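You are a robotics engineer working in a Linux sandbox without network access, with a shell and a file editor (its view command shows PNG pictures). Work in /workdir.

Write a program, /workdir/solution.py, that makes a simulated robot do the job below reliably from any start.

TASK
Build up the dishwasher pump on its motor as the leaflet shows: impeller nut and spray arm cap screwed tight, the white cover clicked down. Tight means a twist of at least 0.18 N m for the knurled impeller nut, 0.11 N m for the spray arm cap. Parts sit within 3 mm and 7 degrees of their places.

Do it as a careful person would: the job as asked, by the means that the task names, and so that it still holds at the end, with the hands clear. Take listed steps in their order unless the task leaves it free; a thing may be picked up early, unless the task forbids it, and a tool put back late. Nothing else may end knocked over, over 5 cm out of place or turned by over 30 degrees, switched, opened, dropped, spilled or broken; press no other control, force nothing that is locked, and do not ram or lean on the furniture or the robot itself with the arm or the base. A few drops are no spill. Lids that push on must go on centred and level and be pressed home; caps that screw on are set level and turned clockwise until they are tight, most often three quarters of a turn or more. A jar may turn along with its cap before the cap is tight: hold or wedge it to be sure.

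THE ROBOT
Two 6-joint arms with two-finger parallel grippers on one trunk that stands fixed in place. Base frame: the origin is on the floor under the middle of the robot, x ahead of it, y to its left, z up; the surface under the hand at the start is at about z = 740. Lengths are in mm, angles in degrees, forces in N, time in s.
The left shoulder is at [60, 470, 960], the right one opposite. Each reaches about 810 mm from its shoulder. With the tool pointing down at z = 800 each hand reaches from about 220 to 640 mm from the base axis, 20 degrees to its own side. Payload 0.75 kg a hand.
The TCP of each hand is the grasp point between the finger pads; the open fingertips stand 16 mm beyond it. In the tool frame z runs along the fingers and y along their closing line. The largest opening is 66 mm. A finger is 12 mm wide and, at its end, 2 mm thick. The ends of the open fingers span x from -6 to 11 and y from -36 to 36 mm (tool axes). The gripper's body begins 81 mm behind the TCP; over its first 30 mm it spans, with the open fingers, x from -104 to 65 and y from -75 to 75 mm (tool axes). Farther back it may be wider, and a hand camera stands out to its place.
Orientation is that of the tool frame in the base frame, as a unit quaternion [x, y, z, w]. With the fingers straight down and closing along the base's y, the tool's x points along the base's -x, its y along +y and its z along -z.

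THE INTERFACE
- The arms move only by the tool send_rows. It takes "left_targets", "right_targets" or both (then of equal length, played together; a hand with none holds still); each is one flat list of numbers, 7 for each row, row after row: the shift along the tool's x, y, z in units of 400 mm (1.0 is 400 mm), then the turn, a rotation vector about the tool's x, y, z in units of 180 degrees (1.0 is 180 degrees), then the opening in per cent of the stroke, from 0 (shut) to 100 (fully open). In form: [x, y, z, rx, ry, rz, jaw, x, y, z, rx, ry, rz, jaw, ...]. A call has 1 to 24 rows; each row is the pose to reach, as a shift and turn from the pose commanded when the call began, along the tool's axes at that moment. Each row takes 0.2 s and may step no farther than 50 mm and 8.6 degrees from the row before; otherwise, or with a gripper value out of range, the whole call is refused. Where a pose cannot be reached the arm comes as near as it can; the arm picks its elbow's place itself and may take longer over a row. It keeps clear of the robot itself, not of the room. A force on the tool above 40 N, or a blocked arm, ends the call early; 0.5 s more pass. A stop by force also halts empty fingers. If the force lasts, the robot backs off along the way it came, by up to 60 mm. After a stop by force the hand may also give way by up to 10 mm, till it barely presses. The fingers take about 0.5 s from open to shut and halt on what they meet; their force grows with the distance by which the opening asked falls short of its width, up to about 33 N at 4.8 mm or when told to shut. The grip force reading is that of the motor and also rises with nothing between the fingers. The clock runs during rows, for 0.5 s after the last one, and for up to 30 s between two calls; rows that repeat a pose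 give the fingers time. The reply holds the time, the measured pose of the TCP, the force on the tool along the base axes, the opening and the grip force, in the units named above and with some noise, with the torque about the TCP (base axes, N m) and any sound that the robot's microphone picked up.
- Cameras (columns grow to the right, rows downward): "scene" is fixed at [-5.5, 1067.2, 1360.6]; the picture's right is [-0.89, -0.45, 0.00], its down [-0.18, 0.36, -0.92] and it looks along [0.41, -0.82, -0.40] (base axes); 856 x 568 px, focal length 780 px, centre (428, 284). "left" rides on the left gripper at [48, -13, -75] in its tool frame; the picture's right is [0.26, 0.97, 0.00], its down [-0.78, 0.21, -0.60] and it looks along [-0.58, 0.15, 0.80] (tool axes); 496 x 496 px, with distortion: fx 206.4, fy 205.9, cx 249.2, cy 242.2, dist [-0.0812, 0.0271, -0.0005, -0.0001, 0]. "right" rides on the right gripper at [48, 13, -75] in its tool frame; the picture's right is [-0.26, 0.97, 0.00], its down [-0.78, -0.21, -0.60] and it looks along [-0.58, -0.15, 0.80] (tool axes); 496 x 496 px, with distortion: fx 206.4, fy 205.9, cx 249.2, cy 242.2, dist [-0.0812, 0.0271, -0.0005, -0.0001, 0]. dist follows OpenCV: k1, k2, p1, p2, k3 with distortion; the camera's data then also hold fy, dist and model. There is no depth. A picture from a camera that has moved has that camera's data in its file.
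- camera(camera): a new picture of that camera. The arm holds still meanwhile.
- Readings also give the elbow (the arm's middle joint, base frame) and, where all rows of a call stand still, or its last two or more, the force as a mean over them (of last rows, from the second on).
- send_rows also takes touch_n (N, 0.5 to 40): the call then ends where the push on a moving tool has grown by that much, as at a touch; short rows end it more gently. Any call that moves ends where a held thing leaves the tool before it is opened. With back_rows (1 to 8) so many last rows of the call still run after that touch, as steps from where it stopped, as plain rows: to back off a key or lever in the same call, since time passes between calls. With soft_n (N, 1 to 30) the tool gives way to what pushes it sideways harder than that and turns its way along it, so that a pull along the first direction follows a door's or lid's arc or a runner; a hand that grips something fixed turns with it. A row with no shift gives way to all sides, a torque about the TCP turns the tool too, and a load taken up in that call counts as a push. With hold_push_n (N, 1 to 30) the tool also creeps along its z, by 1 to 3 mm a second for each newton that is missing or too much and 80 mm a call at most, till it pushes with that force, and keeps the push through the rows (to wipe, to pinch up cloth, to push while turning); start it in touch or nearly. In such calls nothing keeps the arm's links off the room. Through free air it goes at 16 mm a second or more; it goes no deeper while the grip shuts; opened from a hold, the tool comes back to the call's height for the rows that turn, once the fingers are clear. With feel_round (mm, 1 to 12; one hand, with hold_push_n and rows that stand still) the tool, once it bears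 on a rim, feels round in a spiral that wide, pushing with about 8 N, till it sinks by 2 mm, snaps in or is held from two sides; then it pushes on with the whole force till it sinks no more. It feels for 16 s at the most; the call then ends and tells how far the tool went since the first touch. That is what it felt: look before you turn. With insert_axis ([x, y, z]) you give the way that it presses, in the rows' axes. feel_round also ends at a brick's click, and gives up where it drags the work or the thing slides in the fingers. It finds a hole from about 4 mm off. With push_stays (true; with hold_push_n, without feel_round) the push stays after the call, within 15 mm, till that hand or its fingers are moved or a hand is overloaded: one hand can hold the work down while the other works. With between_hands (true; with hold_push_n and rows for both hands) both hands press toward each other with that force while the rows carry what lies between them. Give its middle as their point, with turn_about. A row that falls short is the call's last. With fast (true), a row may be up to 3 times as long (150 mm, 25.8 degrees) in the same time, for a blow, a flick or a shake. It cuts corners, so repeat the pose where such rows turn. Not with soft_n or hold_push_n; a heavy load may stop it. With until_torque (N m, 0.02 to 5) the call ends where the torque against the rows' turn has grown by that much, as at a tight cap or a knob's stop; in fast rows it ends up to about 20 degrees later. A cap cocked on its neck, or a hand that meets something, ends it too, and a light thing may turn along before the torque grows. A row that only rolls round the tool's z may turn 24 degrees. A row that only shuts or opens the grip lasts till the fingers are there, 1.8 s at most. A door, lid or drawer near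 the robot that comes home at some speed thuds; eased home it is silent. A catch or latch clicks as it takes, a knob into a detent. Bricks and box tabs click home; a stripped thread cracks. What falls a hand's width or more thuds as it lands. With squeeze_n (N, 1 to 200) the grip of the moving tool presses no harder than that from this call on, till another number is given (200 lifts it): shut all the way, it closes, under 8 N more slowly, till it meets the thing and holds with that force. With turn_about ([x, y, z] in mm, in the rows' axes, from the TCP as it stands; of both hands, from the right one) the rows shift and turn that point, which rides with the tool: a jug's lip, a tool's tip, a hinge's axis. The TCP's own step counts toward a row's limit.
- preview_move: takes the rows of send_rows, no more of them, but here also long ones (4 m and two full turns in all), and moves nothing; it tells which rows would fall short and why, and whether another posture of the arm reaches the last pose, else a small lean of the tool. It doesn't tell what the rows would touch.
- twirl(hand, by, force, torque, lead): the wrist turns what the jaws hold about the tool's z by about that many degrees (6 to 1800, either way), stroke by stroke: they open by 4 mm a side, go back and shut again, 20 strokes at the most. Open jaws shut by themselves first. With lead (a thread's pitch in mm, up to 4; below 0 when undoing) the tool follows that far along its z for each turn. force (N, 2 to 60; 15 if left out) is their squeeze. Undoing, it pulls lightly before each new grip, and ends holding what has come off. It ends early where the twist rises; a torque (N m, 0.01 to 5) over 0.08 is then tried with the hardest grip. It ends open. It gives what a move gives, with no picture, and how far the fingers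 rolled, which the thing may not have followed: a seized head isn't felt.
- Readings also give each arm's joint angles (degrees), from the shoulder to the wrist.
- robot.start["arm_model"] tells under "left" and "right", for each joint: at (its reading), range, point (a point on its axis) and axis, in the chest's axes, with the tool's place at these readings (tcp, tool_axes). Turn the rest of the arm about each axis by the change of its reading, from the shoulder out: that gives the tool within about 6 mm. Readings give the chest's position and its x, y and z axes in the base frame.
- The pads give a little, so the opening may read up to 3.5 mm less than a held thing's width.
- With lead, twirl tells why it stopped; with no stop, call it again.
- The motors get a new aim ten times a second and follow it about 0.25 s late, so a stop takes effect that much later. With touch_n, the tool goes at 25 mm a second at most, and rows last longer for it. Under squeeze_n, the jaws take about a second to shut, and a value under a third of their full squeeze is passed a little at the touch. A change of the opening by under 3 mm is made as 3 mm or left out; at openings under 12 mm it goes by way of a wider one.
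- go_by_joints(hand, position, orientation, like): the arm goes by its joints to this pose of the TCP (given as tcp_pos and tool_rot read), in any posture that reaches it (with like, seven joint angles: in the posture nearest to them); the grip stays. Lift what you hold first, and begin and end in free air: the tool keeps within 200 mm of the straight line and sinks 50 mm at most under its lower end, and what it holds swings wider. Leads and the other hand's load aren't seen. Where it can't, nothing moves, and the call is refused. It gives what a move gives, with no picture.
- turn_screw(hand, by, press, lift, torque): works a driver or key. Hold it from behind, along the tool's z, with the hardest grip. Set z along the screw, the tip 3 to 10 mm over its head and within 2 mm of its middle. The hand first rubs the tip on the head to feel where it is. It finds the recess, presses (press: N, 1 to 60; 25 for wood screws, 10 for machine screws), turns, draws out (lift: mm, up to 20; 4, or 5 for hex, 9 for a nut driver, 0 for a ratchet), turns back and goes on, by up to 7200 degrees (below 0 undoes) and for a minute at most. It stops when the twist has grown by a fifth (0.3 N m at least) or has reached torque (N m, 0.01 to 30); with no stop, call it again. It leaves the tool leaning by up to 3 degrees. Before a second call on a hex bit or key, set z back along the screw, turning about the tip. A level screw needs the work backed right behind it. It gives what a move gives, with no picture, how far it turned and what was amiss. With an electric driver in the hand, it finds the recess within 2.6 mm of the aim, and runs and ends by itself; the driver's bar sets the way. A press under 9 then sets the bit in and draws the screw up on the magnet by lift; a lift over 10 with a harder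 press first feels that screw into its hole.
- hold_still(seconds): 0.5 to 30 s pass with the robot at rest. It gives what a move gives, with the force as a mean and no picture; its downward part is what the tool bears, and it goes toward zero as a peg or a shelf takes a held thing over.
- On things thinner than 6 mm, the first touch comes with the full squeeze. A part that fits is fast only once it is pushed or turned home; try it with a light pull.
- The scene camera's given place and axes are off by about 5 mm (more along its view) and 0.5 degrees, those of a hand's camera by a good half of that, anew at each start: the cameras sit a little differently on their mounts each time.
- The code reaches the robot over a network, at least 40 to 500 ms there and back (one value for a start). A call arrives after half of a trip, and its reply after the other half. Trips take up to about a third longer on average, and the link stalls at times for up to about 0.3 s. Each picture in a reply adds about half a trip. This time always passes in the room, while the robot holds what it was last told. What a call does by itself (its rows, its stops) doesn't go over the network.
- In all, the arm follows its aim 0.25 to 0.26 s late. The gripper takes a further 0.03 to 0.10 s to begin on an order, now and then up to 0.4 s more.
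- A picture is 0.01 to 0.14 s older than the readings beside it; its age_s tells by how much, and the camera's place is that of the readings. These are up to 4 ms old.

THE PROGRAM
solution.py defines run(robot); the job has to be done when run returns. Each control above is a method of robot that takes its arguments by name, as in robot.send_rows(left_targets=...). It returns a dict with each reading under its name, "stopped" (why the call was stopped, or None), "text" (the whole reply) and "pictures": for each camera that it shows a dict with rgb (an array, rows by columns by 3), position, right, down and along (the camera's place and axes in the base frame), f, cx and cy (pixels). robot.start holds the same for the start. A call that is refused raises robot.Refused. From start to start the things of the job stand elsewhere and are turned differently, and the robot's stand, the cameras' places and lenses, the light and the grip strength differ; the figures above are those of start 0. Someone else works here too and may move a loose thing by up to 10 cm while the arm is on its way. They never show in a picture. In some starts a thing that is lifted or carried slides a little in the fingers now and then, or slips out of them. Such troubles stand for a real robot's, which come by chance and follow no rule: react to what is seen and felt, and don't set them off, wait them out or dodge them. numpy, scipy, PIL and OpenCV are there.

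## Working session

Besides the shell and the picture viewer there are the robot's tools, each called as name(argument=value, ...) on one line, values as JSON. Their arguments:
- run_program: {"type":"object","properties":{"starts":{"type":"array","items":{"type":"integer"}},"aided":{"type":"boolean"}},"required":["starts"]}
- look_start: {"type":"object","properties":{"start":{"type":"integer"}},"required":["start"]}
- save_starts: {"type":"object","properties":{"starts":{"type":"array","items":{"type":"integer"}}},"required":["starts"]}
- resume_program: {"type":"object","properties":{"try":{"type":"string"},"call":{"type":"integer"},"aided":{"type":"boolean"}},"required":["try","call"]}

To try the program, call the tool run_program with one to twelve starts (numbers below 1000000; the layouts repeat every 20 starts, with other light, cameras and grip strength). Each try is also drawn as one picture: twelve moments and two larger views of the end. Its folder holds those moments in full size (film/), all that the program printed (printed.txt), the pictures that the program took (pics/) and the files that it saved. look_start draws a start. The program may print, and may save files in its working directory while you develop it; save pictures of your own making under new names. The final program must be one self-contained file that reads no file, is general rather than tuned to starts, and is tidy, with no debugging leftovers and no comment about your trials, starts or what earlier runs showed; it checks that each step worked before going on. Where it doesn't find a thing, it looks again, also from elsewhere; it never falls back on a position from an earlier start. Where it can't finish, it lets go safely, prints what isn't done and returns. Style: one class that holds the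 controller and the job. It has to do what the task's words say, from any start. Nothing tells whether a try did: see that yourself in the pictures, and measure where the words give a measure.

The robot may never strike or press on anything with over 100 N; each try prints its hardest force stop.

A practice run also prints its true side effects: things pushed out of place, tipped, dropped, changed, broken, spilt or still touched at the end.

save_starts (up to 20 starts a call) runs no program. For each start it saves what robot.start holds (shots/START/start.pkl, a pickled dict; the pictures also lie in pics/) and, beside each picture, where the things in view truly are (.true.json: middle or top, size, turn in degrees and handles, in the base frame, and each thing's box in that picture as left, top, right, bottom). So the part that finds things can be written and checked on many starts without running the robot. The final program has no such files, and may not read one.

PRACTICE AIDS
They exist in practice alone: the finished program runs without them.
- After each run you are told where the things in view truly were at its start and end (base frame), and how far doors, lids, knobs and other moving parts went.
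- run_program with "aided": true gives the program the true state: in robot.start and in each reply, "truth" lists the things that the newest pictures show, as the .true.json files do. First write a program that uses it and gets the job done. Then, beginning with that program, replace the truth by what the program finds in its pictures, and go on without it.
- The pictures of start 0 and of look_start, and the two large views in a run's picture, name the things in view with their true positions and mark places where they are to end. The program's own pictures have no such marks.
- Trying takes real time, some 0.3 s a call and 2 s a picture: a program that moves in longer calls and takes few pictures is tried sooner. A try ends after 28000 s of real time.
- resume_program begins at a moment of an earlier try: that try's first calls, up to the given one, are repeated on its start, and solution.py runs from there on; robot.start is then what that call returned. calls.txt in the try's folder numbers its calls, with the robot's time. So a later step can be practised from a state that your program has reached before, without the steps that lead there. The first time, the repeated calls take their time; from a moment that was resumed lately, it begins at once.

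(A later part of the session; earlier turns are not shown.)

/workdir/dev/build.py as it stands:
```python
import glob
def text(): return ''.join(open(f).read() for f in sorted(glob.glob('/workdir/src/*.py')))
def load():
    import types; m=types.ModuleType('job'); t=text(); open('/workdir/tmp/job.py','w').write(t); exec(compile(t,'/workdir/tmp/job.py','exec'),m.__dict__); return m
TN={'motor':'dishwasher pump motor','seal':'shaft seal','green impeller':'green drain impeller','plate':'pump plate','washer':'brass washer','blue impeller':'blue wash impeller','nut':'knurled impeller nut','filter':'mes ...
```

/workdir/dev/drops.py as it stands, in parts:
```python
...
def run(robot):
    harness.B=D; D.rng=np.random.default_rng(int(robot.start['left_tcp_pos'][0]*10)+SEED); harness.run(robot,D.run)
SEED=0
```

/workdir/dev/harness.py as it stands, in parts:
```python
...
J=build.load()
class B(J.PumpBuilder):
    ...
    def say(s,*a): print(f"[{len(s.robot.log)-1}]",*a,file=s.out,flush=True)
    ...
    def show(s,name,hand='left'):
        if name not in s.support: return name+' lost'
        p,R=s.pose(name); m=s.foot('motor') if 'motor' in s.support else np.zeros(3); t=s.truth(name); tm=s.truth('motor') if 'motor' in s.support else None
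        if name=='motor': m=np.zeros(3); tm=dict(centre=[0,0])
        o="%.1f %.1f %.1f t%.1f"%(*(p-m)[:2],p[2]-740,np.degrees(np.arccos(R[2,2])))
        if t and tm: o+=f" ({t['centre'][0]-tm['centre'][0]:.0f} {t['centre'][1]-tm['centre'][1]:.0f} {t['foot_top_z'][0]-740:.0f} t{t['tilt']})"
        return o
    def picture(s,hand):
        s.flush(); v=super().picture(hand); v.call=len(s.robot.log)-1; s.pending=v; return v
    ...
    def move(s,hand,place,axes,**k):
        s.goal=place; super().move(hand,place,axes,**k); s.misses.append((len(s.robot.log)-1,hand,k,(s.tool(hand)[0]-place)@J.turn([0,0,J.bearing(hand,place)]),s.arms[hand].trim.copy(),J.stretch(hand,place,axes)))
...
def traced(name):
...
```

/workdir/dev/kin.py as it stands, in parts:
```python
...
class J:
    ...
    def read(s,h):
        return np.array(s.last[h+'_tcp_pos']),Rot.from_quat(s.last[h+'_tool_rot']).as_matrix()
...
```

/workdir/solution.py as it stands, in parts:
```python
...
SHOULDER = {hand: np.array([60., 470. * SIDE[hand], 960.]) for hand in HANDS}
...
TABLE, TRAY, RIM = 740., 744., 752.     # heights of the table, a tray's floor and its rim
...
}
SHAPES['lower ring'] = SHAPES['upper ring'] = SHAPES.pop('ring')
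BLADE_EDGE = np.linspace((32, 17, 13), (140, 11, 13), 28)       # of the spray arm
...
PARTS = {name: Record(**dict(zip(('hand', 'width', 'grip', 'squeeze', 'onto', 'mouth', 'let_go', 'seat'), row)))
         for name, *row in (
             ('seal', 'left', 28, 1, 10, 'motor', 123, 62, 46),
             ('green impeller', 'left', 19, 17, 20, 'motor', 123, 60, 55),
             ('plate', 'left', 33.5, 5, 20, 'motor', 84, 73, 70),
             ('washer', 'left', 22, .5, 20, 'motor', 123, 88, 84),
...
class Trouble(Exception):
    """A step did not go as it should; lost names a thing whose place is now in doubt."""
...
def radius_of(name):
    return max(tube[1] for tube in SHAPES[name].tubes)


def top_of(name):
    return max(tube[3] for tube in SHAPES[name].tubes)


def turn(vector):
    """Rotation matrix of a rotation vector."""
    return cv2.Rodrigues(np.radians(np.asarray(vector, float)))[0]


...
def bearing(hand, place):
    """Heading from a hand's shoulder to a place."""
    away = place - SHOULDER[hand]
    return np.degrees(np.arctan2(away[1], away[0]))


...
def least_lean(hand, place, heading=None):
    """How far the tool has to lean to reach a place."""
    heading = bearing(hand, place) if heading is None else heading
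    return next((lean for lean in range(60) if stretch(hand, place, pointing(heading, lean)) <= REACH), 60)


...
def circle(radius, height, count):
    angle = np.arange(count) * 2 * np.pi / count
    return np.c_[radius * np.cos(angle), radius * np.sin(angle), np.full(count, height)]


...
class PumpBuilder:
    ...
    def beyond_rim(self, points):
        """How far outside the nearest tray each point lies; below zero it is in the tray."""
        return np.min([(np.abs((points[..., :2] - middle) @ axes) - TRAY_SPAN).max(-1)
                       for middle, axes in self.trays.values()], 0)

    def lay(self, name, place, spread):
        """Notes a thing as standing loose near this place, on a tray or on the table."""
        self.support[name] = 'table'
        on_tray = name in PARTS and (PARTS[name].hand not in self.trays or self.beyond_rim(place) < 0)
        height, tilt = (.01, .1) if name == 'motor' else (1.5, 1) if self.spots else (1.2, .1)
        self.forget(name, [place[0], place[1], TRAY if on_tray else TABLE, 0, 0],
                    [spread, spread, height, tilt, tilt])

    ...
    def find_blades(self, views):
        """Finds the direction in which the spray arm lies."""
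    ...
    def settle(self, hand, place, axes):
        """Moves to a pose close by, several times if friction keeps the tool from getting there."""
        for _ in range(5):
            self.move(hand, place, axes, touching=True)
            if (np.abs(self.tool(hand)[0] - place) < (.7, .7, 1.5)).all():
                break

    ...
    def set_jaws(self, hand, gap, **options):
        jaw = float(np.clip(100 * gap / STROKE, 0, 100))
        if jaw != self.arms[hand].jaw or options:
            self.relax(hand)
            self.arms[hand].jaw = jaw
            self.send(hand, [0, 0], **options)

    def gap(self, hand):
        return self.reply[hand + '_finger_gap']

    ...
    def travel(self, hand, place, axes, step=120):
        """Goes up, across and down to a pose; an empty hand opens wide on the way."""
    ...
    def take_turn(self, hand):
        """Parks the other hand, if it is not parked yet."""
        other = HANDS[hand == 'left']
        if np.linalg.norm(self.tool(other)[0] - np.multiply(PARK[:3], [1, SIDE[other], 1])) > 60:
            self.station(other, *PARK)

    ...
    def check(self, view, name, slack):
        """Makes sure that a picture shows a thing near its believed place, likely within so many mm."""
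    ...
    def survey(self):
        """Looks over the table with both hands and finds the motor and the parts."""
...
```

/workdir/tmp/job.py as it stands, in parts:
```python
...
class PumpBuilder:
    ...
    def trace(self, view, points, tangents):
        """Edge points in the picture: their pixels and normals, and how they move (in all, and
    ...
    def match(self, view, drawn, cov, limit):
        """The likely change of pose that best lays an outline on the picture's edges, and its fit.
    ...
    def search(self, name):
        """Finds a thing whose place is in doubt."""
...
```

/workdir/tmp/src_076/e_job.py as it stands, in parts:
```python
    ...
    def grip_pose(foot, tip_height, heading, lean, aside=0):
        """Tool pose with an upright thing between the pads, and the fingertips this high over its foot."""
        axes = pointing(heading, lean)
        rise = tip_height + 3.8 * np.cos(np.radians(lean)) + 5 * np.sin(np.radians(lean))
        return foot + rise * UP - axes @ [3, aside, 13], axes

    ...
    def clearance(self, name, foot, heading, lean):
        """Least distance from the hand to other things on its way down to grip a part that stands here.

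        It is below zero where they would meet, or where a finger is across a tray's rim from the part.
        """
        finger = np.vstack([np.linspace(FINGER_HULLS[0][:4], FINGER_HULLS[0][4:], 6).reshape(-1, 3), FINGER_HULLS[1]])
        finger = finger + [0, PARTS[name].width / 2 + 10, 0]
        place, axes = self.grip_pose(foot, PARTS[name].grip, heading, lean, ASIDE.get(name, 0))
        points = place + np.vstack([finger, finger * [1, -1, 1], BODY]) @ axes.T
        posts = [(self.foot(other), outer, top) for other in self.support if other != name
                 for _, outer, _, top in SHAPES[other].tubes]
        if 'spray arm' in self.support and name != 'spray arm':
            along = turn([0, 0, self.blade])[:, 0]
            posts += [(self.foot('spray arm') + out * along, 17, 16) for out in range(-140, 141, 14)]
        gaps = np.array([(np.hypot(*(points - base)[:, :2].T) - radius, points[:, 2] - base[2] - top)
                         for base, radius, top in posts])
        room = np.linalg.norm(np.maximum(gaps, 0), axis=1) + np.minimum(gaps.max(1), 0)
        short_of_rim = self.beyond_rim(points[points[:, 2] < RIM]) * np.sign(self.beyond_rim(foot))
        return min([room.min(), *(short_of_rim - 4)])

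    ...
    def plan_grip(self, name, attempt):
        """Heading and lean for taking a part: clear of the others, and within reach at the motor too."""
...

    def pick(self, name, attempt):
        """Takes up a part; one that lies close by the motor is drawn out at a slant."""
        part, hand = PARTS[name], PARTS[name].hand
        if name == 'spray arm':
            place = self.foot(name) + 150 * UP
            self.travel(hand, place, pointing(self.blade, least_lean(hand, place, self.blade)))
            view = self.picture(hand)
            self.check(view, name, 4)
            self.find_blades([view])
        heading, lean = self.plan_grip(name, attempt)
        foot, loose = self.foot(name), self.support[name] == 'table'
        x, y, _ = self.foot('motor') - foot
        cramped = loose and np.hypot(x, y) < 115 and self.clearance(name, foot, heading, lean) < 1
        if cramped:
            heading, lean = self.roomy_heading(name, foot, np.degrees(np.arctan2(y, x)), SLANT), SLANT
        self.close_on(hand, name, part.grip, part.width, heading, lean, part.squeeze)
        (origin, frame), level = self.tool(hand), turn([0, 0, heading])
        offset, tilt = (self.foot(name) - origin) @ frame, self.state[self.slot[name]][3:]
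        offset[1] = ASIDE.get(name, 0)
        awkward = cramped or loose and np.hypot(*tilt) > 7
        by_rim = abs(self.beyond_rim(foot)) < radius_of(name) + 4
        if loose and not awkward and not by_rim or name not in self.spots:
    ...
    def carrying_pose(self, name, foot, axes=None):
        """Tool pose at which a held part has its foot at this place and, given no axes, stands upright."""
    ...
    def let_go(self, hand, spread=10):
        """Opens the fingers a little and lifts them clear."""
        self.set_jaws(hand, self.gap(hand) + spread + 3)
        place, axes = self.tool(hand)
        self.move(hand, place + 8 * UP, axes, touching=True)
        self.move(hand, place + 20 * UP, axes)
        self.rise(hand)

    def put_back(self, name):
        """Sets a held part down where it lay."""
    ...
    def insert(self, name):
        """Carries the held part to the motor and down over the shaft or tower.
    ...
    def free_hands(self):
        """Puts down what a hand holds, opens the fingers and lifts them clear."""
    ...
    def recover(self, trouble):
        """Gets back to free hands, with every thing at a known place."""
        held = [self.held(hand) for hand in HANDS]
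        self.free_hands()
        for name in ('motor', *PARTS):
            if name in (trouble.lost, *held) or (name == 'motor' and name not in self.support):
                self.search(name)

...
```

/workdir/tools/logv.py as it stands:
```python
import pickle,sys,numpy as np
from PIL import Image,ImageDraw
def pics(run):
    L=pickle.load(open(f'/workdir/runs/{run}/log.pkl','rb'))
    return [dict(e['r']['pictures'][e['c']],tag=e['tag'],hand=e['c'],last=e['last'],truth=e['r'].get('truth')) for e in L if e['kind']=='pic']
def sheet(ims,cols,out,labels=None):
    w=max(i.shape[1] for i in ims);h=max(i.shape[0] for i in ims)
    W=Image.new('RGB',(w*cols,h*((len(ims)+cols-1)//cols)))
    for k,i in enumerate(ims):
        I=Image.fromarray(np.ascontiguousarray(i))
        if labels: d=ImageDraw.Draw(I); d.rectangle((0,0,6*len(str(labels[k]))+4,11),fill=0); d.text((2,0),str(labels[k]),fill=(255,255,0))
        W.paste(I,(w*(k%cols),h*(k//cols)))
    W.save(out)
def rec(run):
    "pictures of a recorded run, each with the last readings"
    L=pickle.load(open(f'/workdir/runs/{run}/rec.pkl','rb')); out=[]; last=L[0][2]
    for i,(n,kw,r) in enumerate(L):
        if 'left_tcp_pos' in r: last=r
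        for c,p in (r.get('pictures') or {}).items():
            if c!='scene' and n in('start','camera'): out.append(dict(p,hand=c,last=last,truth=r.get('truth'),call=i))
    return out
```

```bash
cd /workdir/dev; cat drops.py | head -40; cat ed.py; cat stub.py
PYTHONPATH=. python3 - <<'E'
import re
p='/workdir/src/e_job.py'; s=open(p).read()
new='''    def draw_in(self, name, heading, lean):
        """Slides a part away from its tray's rim, with the shut fingertips in its hole or on its top."""
        hand = PARTS[name].hand

        def pose(foot, above):
            return self.grip_pose(foot, top_of(name) + above, heading, lean)

        def room(foot):
            return min(self.clearance(name, foot, heading, lean), -self.beyond_rim(foot) - radius_of(name))

        self.travel(hand, *pose(self.foot(name), 45))
        self.check(self.picture(hand), name, 4)
        self.move(hand, *pose(self.foot(name), 8), step=25)
        self.check(self.picture(hand), name, 1)
        self.set_jaws(hand, 0)
        start = self.foot(name)
        goal = max(start + circle(36, 0, 16), key=room)
        goal[2] = TRAY
        self.settle(hand, *pose(start, 3))
        for foot in np.linspace(start, goal, 5):
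            self.move(hand, *pose(foot, -4), touching=True)
        self.move(hand, *pose(goal, 8), step=6, touching=True)
        self.lay(name, goal, 10)

    def pick(self, name, attempt):
'''
s=s.replace("    def pick(self, name, attempt):\n",new)
s=s.replace('''            self.find_blades([view])
        heading, lean = self.plan_grip(name, attempt)
        foot, loose = self.foot(name), self.support[name] == 'table'
''','''            self.find_blades([view])
        loose, small = self.support[name] == 'table', radius_of(name) < 21
        if attempt and loose and small and -radius_of(name) - 7 < self.beyond_rim(self.foot(name)) < 0:
            self.draw_in(name, *self.plan_grip(name, attempt))
        foot, (heading, lean) = self.foot(name), self.plan_grip(name, attempt)
''')
open(p,'w').write(s)
E
cat > corner.py <<'E'
"practice only: lays the small parts in a tray corner or against a rim, then takes them again"
import numpy as np, harness
from harness import B,J
harness.traced('draw_in')
def job(s):
    rng=s.rng; s.survey()
    names=list(NAMES); 
    for i,name in enumerate(names):
        if name not in s.support: continue
        hand=J.PARTS[name].hand; r=J.radius_of(name); mid,ax=s.trays[hand]; home=s.foot(name)
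        try:
            s.take_turn(hand); s.pick(name,0)
            C=[np.r_[mid+ax@((J.TRAY_SPAN-r-4+rng.uniform(-1,1.5,2))*(a,b)),J.RIM-3] for a in(-1,1) for b in(-1,1)]
            C=[c for c in C if J.least_lean(hand,c+120*J.UP)<25 and min(np.linalg.norm((c-s.foot(o))[:2])-J.radius_of(o)-(130 if o=='spray arm' else 0) for o in s.support if o!=name)>r+25 and np.linalg.norm((c-J.SHOULDER[hand])[:2])>260]
            if not C: s.say('NO CORNER',name); s.put_back(name); continue
            goal=C[rng.integers(len(C))]; goal[2]=J.RIM+2
            axes=J.turn([0,0,J.bearing(hand,goal)])@s.attitude[name].T
            s.travel(hand,*s.carrying_pose(name,goal,axes)); s.settle(hand,*s.carrying_pose(name,goal,axes)); s.set_jaws(hand,s.gap(hand)+6); s.say('DROP',name,goal)
            s.lay(name,goal,50); s.let_go(hand)
        except J.Trouble as e:
            print(name,'setup',e); s.recover(e); continue
        tr=J.Trouble('dropped',name); res='FAILED'
        for attempt in range(1,4):
            try:
                s.recover(tr); s.say('rim',round(float(s.beyond_rim(s.foot(name)))+r,1),s.show(name)); s.pick(name,attempt); res=f'ok{attempt}'; s.spots[name]=home; s.put_back(name); break
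            except J.Trouble as e: tr=e
        print(name,res); s.say('RESULT',name,res)
    s.free_hands()
def run(robot):
    B.rng=np.random.default_rng(int(robot.start['left_tcp_pos'][0]*10)+SEED); harness.run(robot,job)
SEED=0; NAMES=('washer','nut','seal','lower ring','cap')
E
cat > stub_corner.py <<'E'
import sys; sys.path.insert(0,'/workdir/dev'); import harness
from corner import run
E
cp stub_corner.py ../solution.py; OMP_NUM_THREADS=1 python3 -c "import corner"
```

```text
"practice only: lets every part fall once on its way, to try the recovery"
import numpy as np, harness
from harness import B,J
class D(B):
    doom=None; dropped=(); chance=1
    def pick(s,name,attempt):
        s.doom=None
        if name not in s.dropped and s.rng.random()<s.chance: s.doom=int(s.rng.integers(0,8))
        s.dropped=(*s.dropped,name)
        super().pick(name,attempt)
    def lower(s,*a,**k):
        s.doom=None; return super().lower(*a,**k)
    def drive(s,hand,joints,touching=False):
        name=s.held(hand)
        if name and s.doom is not None:
            s.doom-=1
            if s.doom<0:
                s.doom=None; p,R=s.reading(hand); d=(s.chain(hand,joints)[0]-p)@R
                n=max(2,int(np.linalg.norm(d)/25)+1); k=s.rng.integers(n); g=(s.gap(hand)+3.2)/.66; h=s.foot(name)-s.foot('motor')
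                rows=[float(x) for i in range(n) for x in (*(d*(i+1)/n/400),0,0,0,0 if i<k else g)]
                s.call('send_rows',**{hand+'_targets':rows})
                s.call('send_rows',**{hand+'_targets':[0,0,0,0,0,0,g]*3+[0,0,0,0,0,0,0]*2})
                s.say('DROP',name,'from',h); s.drop=name
                raise J.Trouble('dropped')
        super().drive(hand,joints,touching)
    def search(s,name):
        try: super().search(name)
        finally:
            T=[(t['centre'],t['foot_top_z'],t['tilt']) for l in s.robot.log[-40:] for t in (l[2].get('truth') or []) if t['name']==harness.TN[name]]
            s.say('LIES',name,*T[-2 if 'ring' in name else -1:])
def run(robot):
    harness.B=D; D.rng=np.random.default_rng(int(robot.start['left_tcp_pos'][0]*10)+SEED); harness.run(robot,D.run)
SEED=0
def sub(f,*pairs):
    f='/workdir/src/'+f.removesuffix('.py')+'.py' if '/' not in f else f
    s=open(f).read()
    for a,b in zip(pairs[::2],pairs[1::2]):
        assert s.count(a)==1,(f,a,s.count(a)); s=s.replace(a,b)
    open(f,'w').write(s)
def fn(f,name,new):
    "replaces a method"
    import re
    f='/workdir/src/'+f.removesuffix('.py')+'.py'; s=open(f).read(); a=s.index('    def '+name+'('); m=re.search(r'\n\n    (def |@|# ---)|\n\n\ndef |\Z',s[a:]); 
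    open(f,'w').write(s[:a]+new.strip('\n')+s[a+m.start():])
import sys; sys.path.insert(0,'/workdir/dev'); import harness
harness.J.ATTEMPTS=5
from harness import run
```

run_program(starts=[187,181,172], aided=true)

```text
start 187: the program ran to its end; ended at 596 s after 536 calls; force stops 0; side effects: none; picture: runs/078_start187/film.png
truly, at the start (base frame, mm): dishwasher pump motor middle [484.0, 35.0, 801.0], turned 83.0 degrees; shaft seal middle [326.0, 173.0, 748.0], turned -89.0 degrees; green drain impeller middle [358.0, 258.0, 758.0], turned -153.0 degrees; pump plate middle [332.0, 392.0, 750.0], turned 12.0 degrees; brass washer middle [396.0, 174.0, 748.0], turned -89.0 degrees; blue wash impeller middle [480.0, 205.0, 754.0], turned -89.0 degrees; mesh filter middle [529.0, 367.0, 766.0], turned 158.0 degrees; red bearing ring middle [391.0, -140.0, 748.0], turned -92.0 degrees; red bearing ring middle [375.0, -231.0, 748.0], turned 49.0 degrees; spray arm middle [415.0, -326.0, 753.0], turned -2.0 degrees; knurled impeller nut middle [560.0, 205.0, 750.0], turned -89.0 degrees; pump cover middle [500.0, -183.0, 795.0], turned -92.0 degrees; spray arm cap middle [310.0, -177.0, 757.0], turned -92.0 degrees; spray arm tray middle [418.0, -241.0, 746.0], turned -92.0 degrees; wide pump tray middle [440.0, 289.0, 746.0], turned -89.0 degrees
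truly, at the end (base frame, mm): dishwasher pump motor middle [484.0, 35.0, 801.0], turned 83.0 degrees; shaft seal middle [326.0, 173.0, 748.0], turned -63.0 degrees; green drain impeller middle [358.0, 259.0, 758.0], turned -153.0 degrees; pump plate middle [332.0, 392.0, 750.0], turned 12.0 degrees; brass washer middle [396.0, 174.0, 748.0], turned -82.0 degrees; blue wash impeller middle [480.0, 205.0, 754.0], turned -89.0 degrees; mesh filter middle [529.0, 367.0, 766.0], turned 158.0 degrees; red bearing ring middle [391.0, -140.0, 748.0], turned -92.0 degrees; red bearing ring middle [374.0, -229.0, 748.0], turned 48.0 degrees; spray arm middle [416.0, -326.0, 753.0], turned -2.0 degrees; knurled impeller nut middle [562.0, 205.0, 750.0], turned -90.0 degrees; pump cover middle [500.0, -183.0, 795.0], turned -92.0 degrees; spray arm cap middle [307.0, -173.0, 757.0], turned -84.0 degrees; spray arm tray middle [418.0, -241.0, 746.0], turned -92.0 degrees; wide pump tray middle [440.0, 289.0, 746.0], turned -89.0 degrees; yellow tea towel middle [715.0, -289.0, 770.0], its own corners [[645.0, -372.0, 741.0], [703.0, -241.0, 741.0], [664.0, -242.0, 742.0], [793.0, -386.0, 741.0]], 17% lying open
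washer ok1
nut ok1
seal ok1
lower ring ok1
cap ok1
calls 537 clock 596.0 cpu 23

start 181: the program ran to its end; ended at 508 s after 499 calls; force stops 0; side effects: none; picture: runs/078_start181/film.png
truly, at the start (base frame, mm): dishwasher pump motor middle [593.0, 70.0, 801.0], turned -84.0 degrees; shaft seal middle [410.0, 207.0, 748.0], turned -90.0 degrees; green drain impeller middle [420.0, 287.0, 758.0], turned -90.0 degrees; pump plate middle [447.0, 389.0, 750.0], turned -70.0 degrees; brass washer middle [480.0, 207.0, 748.0], turned -90.0 degrees; blue wash impeller middle [565.0, 237.0, 754.0], turned -90.0 degrees; mesh filter middle [595.0, 387.0, 766.0], turned -90.0 degrees; red bearing ring middle [503.0, -133.0, 748.0], turned -97.0 degrees; red bearing ring middle [409.0, -240.0, 748.0], turned 59.0 degrees; spray arm middle [511.0, -321.0, 753.0], turned -7.0 degrees; knurled impeller nut middle [645.0, 237.0, 750.0], turned -90.0 degrees; pump cover middle [607.0, -186.0, 795.0], turned -97.0 degrees; spray arm cap middle [419.0, -164.0, 757.0], turned -97.0 degrees; spray arm tray middle [521.0, -236.0, 746.0], turned -97.0 degrees; wide pump tray middle [525.0, 322.0, 746.0], turned -90.0 degrees
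truly, at the end (base frame, mm): dishwasher pump motor middle [593.0, 70.0, 801.0], turned -84.0 degrees; shaft seal middle [410.0, 206.0, 748.0], turned -40.0 degrees; green drain impeller middle [434.0, 269.0, 758.0], turned -90.0 degrees; pump plate middle [461.0, 371.0, 750.0], turned -70.0 degrees; blue wash impeller middle [579.0, 219.0, 754.0], turned -90.0 degrees; mesh filter middle [594.0, 358.0, 766.0], turned -88.0 degrees; red bearing ring middle [503.0, -133.0, 748.0], turned -97.0 degrees; red bearing ring middle [409.0, -240.0, 748.0], turned 59.0 degrees; spray arm middle [511.0, -321.0, 753.0], turned -7.0 degrees; knurled impeller nut middle [659.0, 216.0, 750.0], turned -12.0 degrees; pump cover middle [608.0, -186.0, 795.0], turned -97.0 degrees; spray arm cap middle [446.0, -173.0, 757.0], turned -98.0 degrees; spray arm tray middle [521.0, -236.0, 746.0], turned -97.0 degrees; wide pump tray middle [539.0, 304.0, 746.0], turned -90.0 degrees
washer ok1
206 nut ok2
371 401 seal ok3
476 lower ring setup the fingers did not close on the lower ring
493 cap setup the cap is not where it was
calls 500 clock 507.6 cpu 23

start 172: the program ran to its end; ended at 501 s after 442 calls; force stops 0; side effects: none; picture: runs/078_start172/film.png
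truly, at the start (base frame, mm): dishwasher pump motor middle [424.0, -51.0, 801.0], turned 142.0 degrees; shaft seal middle [369.0, 115.0, 748.0], turned -89.0 degrees; green drain impeller middle [364.0, 213.0, 758.0], turned -83.0 degrees; pump plate middle [391.0, 305.0, 750.0], turned -89.0 degrees; brass washer middle [439.0, 116.0, 748.0], turned -89.0 degrees; blue wash impeller middle [523.0, 147.0, 754.0], turned -89.0 degrees; mesh filter middle [574.0, 292.0, 766.0], turned 150.0 degrees; red bearing ring middle [461.0, -235.0, 748.0], turned -90.0 degrees; red bearing ring middle [351.0, -333.0, 748.0], turned 12.0 degrees; spray arm middle [499.0, -450.0, 753.0], turned -169.0 degrees; knurled impeller nut middle [603.0, 148.0, 750.0], turned -89.0 degrees; pump cover middle [571.0, -274.0, 795.0], turned -90.0 degrees; spray arm cap middle [381.0, -275.0, 757.0], turned -90.0 degrees; wide pump tray middle [482.0, 232.0, 746.0], turned -89.0 degrees
truly, at the end (base frame, mm): dishwasher pump motor middle [424.0, -51.0, 801.0], turned 142.0 degrees; shaft seal middle [391.0, 110.0, 748.0], turned -98.0 degrees; green drain impeller middle [399.0, 207.0, 758.0], turned -91.0 degrees; pump plate middle [437.0, 295.0, 750.0], turned -96.0 degrees; brass washer middle [391.0, 369.0, 748.0], turned -35.0 degrees; blue wash impeller middle [548.0, 120.0, 754.0], turned -97.0 degrees; mesh filter middle [616.0, 259.0, 766.0], turned 143.0 degrees; red bearing ring middle [483.0, -241.0, 748.0], turned -97.0 degrees; red bearing ring middle [368.0, -336.0, 748.0], turned 10.0 degrees; spray arm middle [512.0, -458.0, 753.0], turned -171.0 degrees; knurled impeller nut middle [628.0, 110.0, 750.0], turned -97.0 degrees; pump cover middle [590.0, -285.0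, 795.0], turned -92.0 degrees; spray arm cap middle [380.0, -274.0, 757.0], turned -22.0 degrees; spray arm tray middle [509.0, -342.0, 746.0], turned -92.0 degrees; wide pump tray middle [522.0, 209.0, 746.0], turned -98.0 degrees; yellow tea towel middle [765.0, -389.0, 770.0], its own corners [[695.0, -472.0, 741.0], [753.0, -341.0, 741.0], [714.0, -342.0, 742.0], [843.0, -486.0, 741.0]], 17% lying open
101 151 180 washer FAILED
190 nut setup the nut is not where it was
199 seal setup the seal is not where it was
lower ring ok1
387 388 cap ok3
calls 443 clock 500.9 cpu 22
```

```bash
cd /workdir/dev; cat > tr2.py <<'E'
import sys,pickle,numpy as np
sys.path.insert(0,'/workdir/dev')
import logv
run=sys.argv[1]
L=logv.rec(run)
last={}
for i,l in enumerate(L):
    for t in (l[2].get('truth') or []):
        if 'tray' in t['name']:
            c=np.array(t['centre'][:2]); n=t['name']
            if n in last and np.linalg.norm(c-last[n])>1.5: print(i,l[0],n,last[n],'->',c)
            if n not in last or np.linalg.norm(c-last[n])>1.5: last[n]=c
E
for r in 078_start187 078_start181 078_start172; do echo == $r; python3 tr2.py $r; done; cut -c1-130 ../runs/078_start172/trace.txt | head -120
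```

```text
== 078_start187
== 078_start181
== 078_start172
[0] survey
[32] pick washer 0
[32] close_on left head -43 lean 19
[37]   16.6 166.9 3.6 t0.0 (15 167 4 t0) .73 m.00 g66.1 Fz1
[42]   16.6 166.7 3.8 t0.0 (15 167 4 t0) .70 m.00 g42.0 Fz1
[46]    shut 20.6 tool miss [-0.3 -0.2 -0.4] F [-0.3, 0.3, -0.2]
[49]   16.7 165.7 39.8 t0.2 (15 166 40 t0) .66 m.00 g20.6 Fz-2
[61] DROP washer [339.3 376.6 754. ]
[68] search washer
[72]   -87.5 426.8 4.0 t0.0 (-92 427 3 t23) .66 m.00 g65.8 Fz-1
[72] found -87.5 426.8 4.0 t0.0 (-92 427 3 t23)
[72] rim -4.6 -87.5 426.8 4.0 t0.0 (-92 427 3 t23)
[72] pick washer 1
[72] draw_in washer -43.0 19
[76]   -87.8 428.2 5.1 t0.4 (-92 427 3 t23) .42 m.00 g65.8 Fz2
[79]   -87.3 427.9 5.0 t0.2 (-92 427 3 t23) .34 m.00 g65.8 Fz2
[93] close_on left head -36 lean 19
[101]   -73.5 394.7 4.0 t0.0 (-94 428 2 t23) 0.01 m.00 g65.8 Fz2
[101] TROUBLE the washer is not where it was
[103] search washer
[105]   -89.0 427.8 4.0 t0.0 (-94 428 2 t23) .72 m.00 g65.8 Fz-2
[105] found -89.0 427.8 4.0 t0.0 (-94 428 2 t23)
[105] rim -3.1 -89.0 427.8 4.0 t0.0 (-94 428 2 t23)
[105] pick washer 2
[105] draw_in washer 41.1 19
[110]   -86.9 430.5 3.7 t0.2 (-94 428 2 t23) .49 m.00 g65.8 Fz2
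[113]   -86.2 431.7 4.0 t0.1 (-94 428 2 t23) .44 m.00 g65.8 Fz2
[127] close_on left head -72 lean 19
[138]   -63.5 418.9 4.0 t0.2 (-68 417 4 t0) .64 m.17 g66.1 Fz2
[143]   -63.2 418.6 4.0 t0.3 (-68 417 4 t0) .64 m.22 g43.8 Fz1
[151]    shut 0.0 tool miss [ 4.5 -0.7  6.1] F [-0.2, 0.3, -0.6]
[151] TROUBLE the fingers did not close on the washer
[158] search washer
[163]   -45.9 419.0 4.0 t0.0 (-50 419 4 t0) .66 m.00 g66.1 Fz-1
[163] found -45.9 419.0 4.0 t0.0 (-50 419 4 t0)
[163] rim -14.2 -45.9 419.0 4.0 t0.0 (-50 419 4 t0)
[163] pick washer 3
[163] close_on left head -72 lean 19
[167]   -45.7 420.1 4.2 t0.2 (-50 419 4 t0) .64 m.35 g66.1 Fz1
[172]   -45.5 419.7 4.0 t0.5 (-50 419 4 t0) .65 m.37 g42.0 Fz2
[180]    shut 0.0 tool miss [ 4.8 -1.2  7.1] F [-0.6, 1.1, 0.4]
[180] TROUBLE the fingers did not close on the washer
[180] RESULT washer FAILED
[180] pick nut 0
[180] close_on left head -43 lean 19
[190]   180.9 197.4 4.1 t0.0 (204 161 4 t0) 0.05 m.00 g65.8 Fz1
[190] TROUBLE the nut is not where it was
[192] search nut
[194]   204.8 159.2 4.0 t0.0 (204 161 4 t0) .76 m.00 g65.8 Fz2
[194] found 204.8 159.2 4.0 t0.0 (204 161 4 t0)
[194] pick seal 0
[194] close_on left head -49 lean 19
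[199]   -53.7 166.6 3.7 t0.0 (-33 161 4 t0) 0.08 m.54 g65.8 Fz1
[199] TROUBLE the seal is not where it was
[201] search seal
[203]   -31.4 162.3 4.0 t0.0 (-33 161 4 t0) .58 m.58 g65.8 Fz-1
[203] found -31.4 162.3 4.0 t0.0 (-33 161 4 t0)
[206] pick lower ring 0
[206] close_on right head 36 lean 8
[211]   35.4 -184.6 4.1 t0.0 (37 -184 4 t0) .77 m.00 g66.1 Fz0
[216]   35.4 -184.7 4.0 t0.0 (37 -184 4 t0) .77 m.00 g59.8 Fz2
[220]    shut 38.8 tool miss [ 0.7  0.1 -0.1] F [-2.6, -1.1, -0.3]
[223]   35.6 -184.6 39.1 t0.1 (37 -184 39 t0) .71 m.00 g38.8 Fz-2
[234] DROP lower ring [ 343.5 -199.5  754. ]
[241] search lower ring
[245]   -79.0 -147.0 4.0 t0.0 (-80 -147 3 t13) .58 m.57 g65.8 Fz-2
[245] found -79.0 -147.0 4.0 t0.0 (-80 -147 3 t13)
[245] rim -4.9 -79.0 -147.0 4.0 t0.0 (-80 -147 3 t13)
[245] pick lower ring 1
[245] draw_in lower ring 55.0 8
[248]   -79.1 -145.9 4.4 t0.2 (-80 -147 3 t13) .54 m.51 g65.8 Fz1
[251]   -78.8 -146.3 4.8 t0.3 (-80 -147 3 t13) .43 m.55 g65.8 Fz3
[262] close_on right head 56 lean 8
[270]   -61.3 -165.6 4.7 t0.2 (-61 -165 4 t0) .77 m.58 g66.1 Fz1
[275]   -61.0 -165.6 4.4 t0.5 (-61 -165 4 t0) .77 m.58 g59.8 Fz1
[280]    shut 38.5 tool miss [ 0.1  0.3 -0.1] F [-0.6, -0.2, -0.3]
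[283]   -61.0 -164.7 39.6 t0.6 (-61 -165 40 t0) .71 m.54 g38.5 Fz-2
[283] put_back lower ring
[303] RESULT lower ring ok1
[303] pick cap 0
[303] close_on right head 31 lean 8
[308]   -43.1 -224.1 4.0 t0.1 (-43 -224 4 t0) .78 m.00 g66.1 Fz1
[313]   -43.0 -224.2 4.0 t0.1 (-43 -224 4 t0) .76 m.00 g59.8 Fz2
[318]    shut 39.2 tool miss [ 0.3  0.3 -0.5] F [0.7, -0.8, 0.8]
[321]   -42.8 -223.2 40.1 t0.3 (-42 -223 40 t0) .73 m.00 g39.2 Fz-3
[330] DROP cap [ 343.6 -199.3  754. ]
[337] search cap
[341]   -82.0 -146.4 7.1 t13.5 (-79 -146 3 t14) .71 m.57 g66.1 Fz-1
[341] found -82.0 -146.4 7.1 t13.5 (-79 -146 3 t14)
[341] rim -4.7 -82.0 -146.4 7.1 t13.5 (-79 -146 3 t14)
[341] pick cap 1
[341] draw_in cap 37.4 8
[344]   -82.1 -146.9 8.4 t13.8 (-79 -146 3 t14) .71 m.59 g66.1 Fz0
[347]   -82.1 -147.2 8.8 t13.9 (-79 -146 3 t14) .71 m.56 g66.1 Fz1
[362] close_on right head 38 lean 8
[370]   -53.4 -155.2 4.1 t0.3 (-55 -155 3 t12) .35 m.61 g65.8 Fz0
[375]   -53.4 -155.2 4.0 t0.8 (-55 -155 3 t12) .41 m.57 g59.8 Fz1
[384]    shut 39.2 tool miss [1.9 2.2 4.6] F [0.1, -0.4, -0.2]
[387]   -53.6 -154.3 38.8 t0.1 (-44 -165 4 t1) .02 m.57 g39.9 Fz-2
[387] TROUBLE the cap sits askew in the fingers
[388]   STOP stopped (right hand): the held thing left the tool; the commanded pose is now the measured one []
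[388] TROUBLE stopped (right hand): the held thing left the tool; the commanded pose is now the measured one
[395] search cap
[399]   -40.5 -166.1 4.0 t0.0 (-41 -166 4 t0) .70 m.62 g66.1 Fz-2
[399] found -40.5 -166.1 4.0 t0.0 (-41 -166 4 t0)
[399] rim -26.1 -40.5 -166.1 4.0 t0.0 (-41 -166 4 t0)
[399] pick cap 3
[399] close_on right head -23 lean 8
[404]   -41.5 -166.8 4.0 t0.1 (-41 -166 4 t0) .79 m.59 g66.1 Fz2
[409]   -41.5 -166.7 4.0 t0.1 (-41 -166 4 t0) .77 m.00 g59.8 Fz1
[418]    shut 38.8 tool miss [-1.  -1.1  0.3] F [-0.6, -0.6, -0.1]
[421]   -42.5 -167.7 38.6 t0.5 (-42 -167 39 t1) .80 m.00 g38.8 Fz-2
[421] put_back cap
[442] RESULT cap ok3Traceback (most recent call last):
  File "/workdir/dev/tr2.py", line 3, in <module>
    import logv
ModuleNotFoundError: No module named 'logv'
Traceback (most recent call last):
  File "/workdir/dev/tr2.py", line 3, in <module>
    import logv
ModuleNotFoundError: No module named 'logv'
Traceback (most recent call last):
  File "/workdir/dev/tr2.py", line 3, in <module>
    import logv
ModuleNotFoundError: No module named 'logv'
```

```bash
cd /workdir/dev; cat rec.py; cat > tr2.py <<'E'
import sys,pickle,numpy as np
run=sys.argv[1]
L=pickle.load(open(f'/workdir/runs/{run}/rec.pkl','rb'))
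last={}
for i,l in enumerate(L):
    for t in (l[2].get('truth') or []):
        if 'tray' in t['name']:
            c=np.array(t['centre'][:2]); n=t['name']
            if n in last and np.linalg.norm(c-last[n])>1.5: print(i,l[0],n,last[n],'->',c,l[2].get('left_contact_force' if 'wide' in n else 'right_contact_force'))
            if n not in last or np.linalg.norm(c-last[n])>1.5: last[n]=c
E
for r in 078_start187 078_start181 078_start172; do echo == $r; python3 tr2.py $r; done; for r in 187 181; do echo == $r; grep -A14 -E "^\[[0-9]+\] rim" ../runs/078_start$r/trace.txt | grep -E "rim|draw_in|close_on|TROUBLE|shut|  -?[0-9]" | cut -c1-100; done
```

```text
import pickle
class Rec:
    "wraps the robot, records every reply"
    def __init__(s,r): s._r=r; s.start=r.start; s.Refused=r.Refused; s.log=[('start',{},r.start)]
    def __getattr__(s,n):
        f=getattr(s._r,n)
        def g(**kw):
            r=f(**kw); s.log.append((n,kw,r)); return r
        return g
    def save(s): pickle.dump(s.log,open('rec.pkl','wb'))
== 078_start187
== 078_start181
345 go_by_joints wide pump tray [525. 322.] -> [527. 320.] [-4.7, 1.9, 4.7]
346 go_by_joints wide pump tray [527. 320.] -> [531. 316.] [-4.3, 2.1, 4.8]
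347 go_by_joints wide pump tray [531. 316.] -> [536. 311.] [-3.6, 0.0, 3.8]
365 go_by_joints wide pump tray [536. 311.] -> [538. 310.] [-7.8, 0.3, 12.5]
371 send_rows wide pump tray [538. 310.] -> [537. 307.] [0.6, 0.2, -0.8]
395 go_by_joints wide pump tray [537. 307.] -> [539. 306.] [-7.5, -0.9, 11.8]
401 send_rows wide pump tray [539. 306.] -> [539. 304.] [0.9, 1.0, 0.6]
== 078_start172
123 go_by_joints wide pump tray [482. 232.] -> [488. 227.] [-8.1, 3.4, 14.5]
124 go_by_joints wide pump tray [488. 227.] -> [493. 221.] [-8.1, 3.0, 14.6]
125 go_by_joints wide pump tray [493. 221.] -> [498. 216.] [-7.4, 3.5, 14.1]
151 send_rows wide pump tray [498. 216.] -> [512. 213.] [-0.2, 0.3, -0.6]
175 go_by_joints wide pump tray [512. 213.] -> [513. 211.] [-0.6, 1.1, 22.7]
180 send_rows wide pump tray [513. 211.] -> [522. 209.] [-0.6, 1.1, 0.4]
356 go_by_joints spray arm tray [ 492. -335.] -> [ 494. -334.] [-9.8, -2.4, 20.4]
357 go_by_joints spray arm tray [ 494. -334.] -> [ 499. -339.] [-8.7, 1.5, 17.5]
358 go_by_joints spray arm tray [ 499. -339.] -> [ 504. -342.] [-8.3, 4.6, 22.0]
359 go_by_joints spray arm tray [ 504. -342.] -> [ 507. -344.] [-9.3, 6.5, 32.6]
378 go_by_joints spray arm tray [ 507. -344.] -> [ 509. -342.] [-5.3, -4.4, 10.6]
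== 187
[69] rim -3.1 109.4 113.5 4.0 t0.0 (108 114 4 t0)
[69] draw_in washer -43.3 12
[72]   109.2 114.0 4.1 t0.3 (108 114 4 t0) .78 m.00 g65.8 Fz2
[75]   109.0 114.0 4.6 t0.4 (108 114 4 t0) .67 m.00 g65.8 Fz2
[86] close_on left head -48 lean 11
[94]   83.5 139.9 4.1 t0.3 (82 140 4 t0) .77 m.00 g65.9 Fz1
[99]   83.4 139.9 4.3 t0.5 (82 140 4 t0) .71 m.00 g41.9 Fz1
[104]    shut 20.6 tool miss [0.5 0.9 0.2] F [-1.4, 0.6, 0.1]
[107]   83.1 141.0 38.9 t0.6 (83 141 38 t1) .61 m.00 g20.6 Fz-2
[128] close_on left head -28 lean 11
[134]   78.5 170.5 4.4 t0.0 (77 170 4 t0) .72 m.00 g65.8 Fz1
[168] rim -3.5 106.7 116.1 4.0 t0.0 (106 117 4 t0)
[168] draw_in nut -43.2 11
[171]   106.2 117.0 4.9 t0.2 (106 117 4 t0) .69 m.00 g65.9 Fz2
[174]   106.3 117.0 5.0 t0.6 (106 117 4 t0) .71 m.00 g65.9 Fz1
[185] close_on left head -30 lean 11
[193]   79.2 143.3 4.6 t0.3 (78 143 4 t0) .71 m.00 g65.9 Fz0
[198]   79.1 143.1 4.9 t0.5 (78 143 4 t0) .69 m.00 g45.0 Fz2
[202]    shut 25.0 tool miss [-0.1  1.  -0.6] F [-0.5, 0.8, -0.1]
[205]   78.9 143.7 39.1 t0.7 (78 144 38 t0) .62 m.00 g25.0 Fz-3
[225] close_on left head -48 lean 11
[231]   -156.5 139.2 3.3 t0.0 (-158 138 4 t0) .75 m.53 g65.9 Fz1
[271] rim -3.6 103.7 117.4 4.1 t0.0 (103 118 4 t0)
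[271] draw_in seal -49.2 11
[274]   104.0 117.3 3.7 t0.4 (103 118 4 t0) .57 m.00 g65.8 Fz0
[277]   104.2 117.3 3.3 t0.4 (103 118 4 t0) .65 m.00 g65.8 Fz0
[290] close_on left head -62 lean 11
[298]   70.9 132.8 3.9 t0.2 (69 133 4 t0) .71 m.46 g65.9 Fz2
[303]   71.2 132.6 3.4 t0.2 (69 133 4 t0) .71 m.00 g48.6 Fz1
[307]    shut 25.9 tool miss [ 1.5 -0.5  0.5] F [1.4, -0.1, 0.3]
[310]   71.7 132.7 36.7 t0.2 (70 134 38 t0) .60 m.00 g25.9 Fz-2
[336] close_on right head 37 lean 24
[340]   -111.6 -264.8 4.5 t0.0 (-109 -266 4 t0) .78 m.52 g65.9 Fz0
[376] rim -3.8 -199.4 -138.8 4.0 t0.0 (-198 -141 4 t0)
[376] draw_in lower ring 46.2 24
[379]   -199.4 -138.6 4.7 t0.5 (-198 -141 4 t0) .78 m.49 g65.9 Fz1
[382]   -199.2 -138.5 4.3 t0.8 (-198 -141 4 t0) .74 m.41 g65.9 Fz3
[392] close_on right head 60 lean 24
[400]   -178.4 -146.0 4.6 t0.3 (-177 -148 4 t0) .79 m.50 g65.9 Fz2
[405]   -178.0 -145.9 4.3 t0.6 (-177 -148 4 t0) .74 m.43 g60.0 Fz2
[409]    shut 38.6 tool miss [-0.   1.1  0.5] F [-0.4, -1.4, 0.1]
[412]   -179.3 -145.8 38.7 t0.7 (-178 -148 38 t0) .68 m.45 g38.6 Fz-1
[433] close_on right head 50 lean 24
[438]   -176.3 -210.0 4.2 t0.0 (-174 -212 4 t0) .73 m.49 g65.9 Fz2
[471] rim -3.1 -198.4 -137.4 4.0 t0.0 (-197 -140 4 t0)
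[471] draw_in cap 130.1 24
[476]   -199.2 -137.8 4.2 t0.1 (-197 -140 4 t0) .69 m.00 g65.9 Fz1
[479]   -199.4 -137.8 4.0 t0.1 (-197 -140 4 t0) .74 m.00 g65.9 Fz1
[493] close_on right head 53 lean 24
[503]   -176.0 -157.3 4.3 t0.2 (-174 -159 4 t0) .75 m.53 g65.8 Fz3
[508]   -175.8 -157.5 4.2 t0.2 (-174 -159 4 t0) .73 m.53 g59.8 Fz2
[513]    shut 38.1 tool miss [0.1 1.3 0.8] F [0.4, 0.5, 0.2]
[516]   -176.8 -156.8 39.3 t0.6 (-175 -159 39 t0) .67 m.50 g38.1 Fz-2
== 181
[71] rim -2.3 80.1 400.0 4.0 t0.0 (79 398 4 t0)
[71] draw_in washer -42.2 27
[75]   79.9 400.1 4.2 t0.3 (79 398 4 t0) .67 m.00 g66.0 Fz0
[78]   79.9 399.8 4.2 t0.7 (79 398 4 t0) .53 m.00 g66.0 Fz1
[88] close_on left head -90 lean 27
[97]   44.1 400.3 4.5 t0.3 (43 398 4 t0) .68 m.32 g66.0 Fz-0
[102]   44.4 400.2 4.6 t0.3 (43 398 4 t0) .58 m.23 g41.4 Fz2
[110]    shut 21.0 tool miss [ 0.2  0.5 -0.6] F [5.0, 0.5, 0.3]
[113]   46.0 401.5 44.0 t0.7 (45 399 43 t1) .74 m.24 g21.0 Fz-2
[135] close_on left head -28 lean 28
[141]   51.8 168.4 3.9 t0.0 (52 167 4 t0) .67 m.00 g66.0 Fz1
[176] rim -1.7 80.2 396.3 4.0 t0.0 (78 394 4 t0)
[176] draw_in nut 41.4 28
[180]   78.5 394.5 4.8 t0.4 (78 394 4 t0) .64 m.00 g66.0 Fz1
[183]   79.3 395.7 5.3 t0.3 (78 394 4 t0) .71 m.00 g66.0 Fz1
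[194] close_on left head -91 lean 28
[206]   43.3 395.7 4.0 t0.0 (71 394 4 t0) .04 m.21 g65.7 Fz2
[206] TROUBLE the nut is not where it was
[213]   72.4 395.5 4.0 t0.0 (71 394 4 t0) .69 m.00 g65.7 Fz-2
[213] rim -4.9 72.4 395.5 4.0 t0.0 (71 394 4 t0)
[213] draw_in nut 47.3 28
[217]   71.2 394.8 4.8 t0.2 (71 394 4 t0) .65 m.00 g65.7 Fz2
[220]   71.1 394.7 4.7 t0.3 (71 394 4 t0) .76 m.00 g65.7 Fz2
[230] close_on left head -91 lean 28
[242]   35.4 392.9 4.6 t0.1 (34 390 4 t0) .68 m.21 g66.0 Fz1
[247]   35.4 393.0 4.7 t0.1 (34 390 4 t0) .65 m.33 g45.6 Fz1
[252]    shut 24.6 tool miss [1.6 0.4 2.2] F [-0.3, -1.1, -0.2]
[255]   36.3 393.1 41.9 t0.5 (35 390 41 t0) .68 m.36 g24.6 Fz-2
[277] close_on left head -55 lean 27
[283]   -183.1 137.5 4.3 t0.0 (-183 137 4 t0) .72 m.50 g65.4 Fz0
[328] rim -0.6 -216.8 392.2 4.1 t0.0 (-216 392 4 t0)
[328] draw_in seal -37.6 27
[332]   -216.1 392.5 3.6 t0.4 (-216 392 4 t0) .58 m.39 g66.0 Fz2
[335]   -215.8 392.5 3.5 t0.8 (-216 392 4 t0) .58 m.38 g66.0 Fz1
[349] close_on left head -30 lean 27
[357]   -194.9 375.8 3.2 t0.4 (-195 374 4 t0) .70 m.00 g66.0 Fz1
[362]   -193.8 374.6 3.6 t0.6 (-195 374 4 t0) .69 m.00 g48.0 Fz1
[371]    shut 0.0 tool miss [8.1 2.7 9.2] F [0.6, 0.2, -0.8]
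[371] TROUBLE the fingers did not close on the seal
[383]   -191.9 371.3 4.0 t0.0 (-191 370 4 t0) .56 m.00 g66.0 Fz-1
[383] rim -25.6 -191.9 371.3 4.0 t0.0 (-191 370 4 t0)
[383] close_on left head -23 lean 27
[387]   -191.7 372.1 3.3 t0.3 (-191 370 4 t0) .72 m.00 g66.0 Fz1
[392]   -190.9 372.1 3.6 t0.4 (-191 370 4 t0) .61 m.00 g48.0 Fz1
[401]    shut 11.1 tool miss [7.2 1.3 8.3] F [0.9, 1.0, 0.6]
[401] TROUBLE the fingers did not close on the seal
[412]   -185.0 369.9 4.0 t0.0 (-185 369 4 t0) .57 m.00 g66.0 Fz-1
[412] rim -28.0 -185.0 369.9 4.0 t0.0 (-185 369 4 t0)
[412] close_on left head -53 lean 27
[416]   -185.0 369.5 3.8 t0.2 (-185 369 4 t0) .69 m.28 g66.0 Fz1
[421]   -184.5 370.0 3.6 t0.4 (-185 369 4 t0) .68 m.36 g48.0 Fz0
[429]    shut 25.8 tool miss [3.2 0.7 3.2] F [-1.4, 0.7, 1.2]
[432]   -181.7 371.8 39.1 t1.2 (-182 371 39 t1) .53 m.12 g25.8 Fz-2
[458] close_on right head 55 lean 59
[463]   -90.5 -201.4 4.4 t0.0 (-90 -203 4 t0) .67 m.32 g66.0 Fz2
[468]   -90.7 -201.7 4.4 t0.0 (-90 -203 4 t0) .50 m.43 g60.0 Fz-0
[476]    shut 0.0 tool miss [ 5.   2.8 10.5] F [-1.3, 0.4, 3.2]
[476] TROUBLE the fingers did not close on the lower ring
```

```bash
cd /workdir/dev; cat > tr3.py <<'E'
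import sys,pickle,re,numpy as np
from build import TN
np.set_printoptions(precision=1,suppress=True,linewidth=200)
for run in sys.argv[1:]:
    L=pickle.load(open(f'/workdir/runs/{run}/rec.pkl','rb')); D=pickle.load(open(f'/workdir/runs/{run}/dbg.pkl','rb')); M={m[0]:m for m in D['misses']}
    T=open(f'/workdir/runs/{run}/trace.txt').read().splitlines()
    for k,l in enumerate(T):
        if 'draw_in' in l:
            a=int(re.match(r'\[(\d+)',T[k+2])[1]); b=int(re.match(r'\[(\d+)',T[k+3])[1]); name=re.search(r'draw_in ([a-z ]+) ',l)[1]
            hand='left' if name in('washer','nut','seal') else 'right'
            print(run[-3:],l,T[k+2][-34:-18],'Fz',[round(L[i][2][hand+'_contact_force'][2]) for i in range(a+3,b+1)],'dz',[round(M[i][3][2],1) for i in range(a+3,b+1) if i in M])
E
python3 tr3.py 078_start187 078_start181 078_start172 | sed 's/np.float64//g; s/[()]//g'
```

```text
187 [69] draw_in washer -43.3 12  108 114 4 t0  Fz [0, 1, 1, 0, 0, -2, 0, -2, -2] dz [0.6, -0.6, 0.8, 0.5, 0.8, 1.0, 1.0, -1.2]
187 [168] draw_in nut -43.2 11  106 117 4 t0  Fz [0, -2, 3, -2, -2, -1, -1, -2, -2] dz [-1.7, 0.5, 1.2, 1.5, 1.8, 1.8, 2.0, 0.8]
187 [271] draw_in seal -49.2 11  103 118 4 t0  Fz [0, 1, -2, 0, 3, 0, -1, 0, -1, -2, -2] dz [-0.2, -0.4, 0.1, -0.3, 2.9, 2.3, 2.1, 2.1, 2.1, -0.2]
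187 [376] draw_in lower ring 46.2 24 -198 -141 4 t0  Fz [1, 2, -1, 4, 2, 4, -2, -3] dz [0.0, -0.7, 2.1, 2.3, 2.4, 2.4, -0.1]
187 [471] draw_in cap 130.1 24 -197 -140 4 t0  Fz [6, 4, 9, 10, 8, 18, 16, 16, 16, 12, -2, -2] dz [2.1, 2.1, 1.9, 1.9, 2.0, 8.7, 8.8, 8.8, 8.7, 8.8, -0.1]
181 [71] draw_in washer -42.2 27 7 79 398 4 t0  Fz [2, 2, -2, -2, -2, -2, -1, -2] dz [-0.7, 1.0, 0.5, 0.9, 1.3, 1.4, -1.6]
181 [176] draw_in nut 41.4 28 3 78 394 4 t0  Fz [1, 1, 6, -1, -1, -2, -2, -2, -2] dz [0.1, -0.6, 3.7, 4.2, 4.5, 2.0, 3.2, -0.3]
181 [213] draw_in nut 47.3 28 3 71 394 4 t0  Fz [1, 1, -2, -1, -2, -1, -2, -2] dz [0.9, 2.2, -0.2, 0.4, 0.5, 1.7, -0.8]
181 [328] draw_in seal -37.6 27 -216 392 4 t0  Fz [1, -2, -2, -2, 1, 4, 4, 5, 5, 4, -2, -1] dz [1.6, 1.7, 2.1, 2.1, 2.9, 3.4, 2.3, 2.7, 2.9, 2.9, 2.0]
172 [72] draw_in washer -43.0 19 -92 427 3 t23  Fz [3, -1, -1, 0, 0, 9, 3, 3, 2, 1, -2, -2] dz [1.6, 1.7, 1.7, 1.7, 1.7, 3.5, 2.1, 2.2, 0.8, 1.0, -0.8]
172 [105] draw_in washer 41.1 19 -94 428 2 t23  Fz [2, 1, 0, 0, 0, 11, 17, 14, 15, 14, -3, -2] dz [0.8, 0.7, 0.7, 0.8, 0.8, 4.6, 3.9, 3.4, 3.7, 3.6, -0.5]
172 [245] draw_in lower ring 55.0 8 -80 -147 3 t13  Fz [0, -1, 1, 1, 0, 2, 2, -2, -3] dz [0.0, -1.0, 0.3, -0.0, 0.6, 0.7, 0.4, -1.2]
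172 [341] draw_in cap 37.4 8 -79 -146 3 t14  Fz [8, 10, 12, 13, 16, 20, 20, 18, 22, 33, 8, 15, 0] dz [2.9, 2.9, 2.6, 2.7, 2.6, 9.6, 10.6, 11.9, 13.2, 14.2, 0.8]
```

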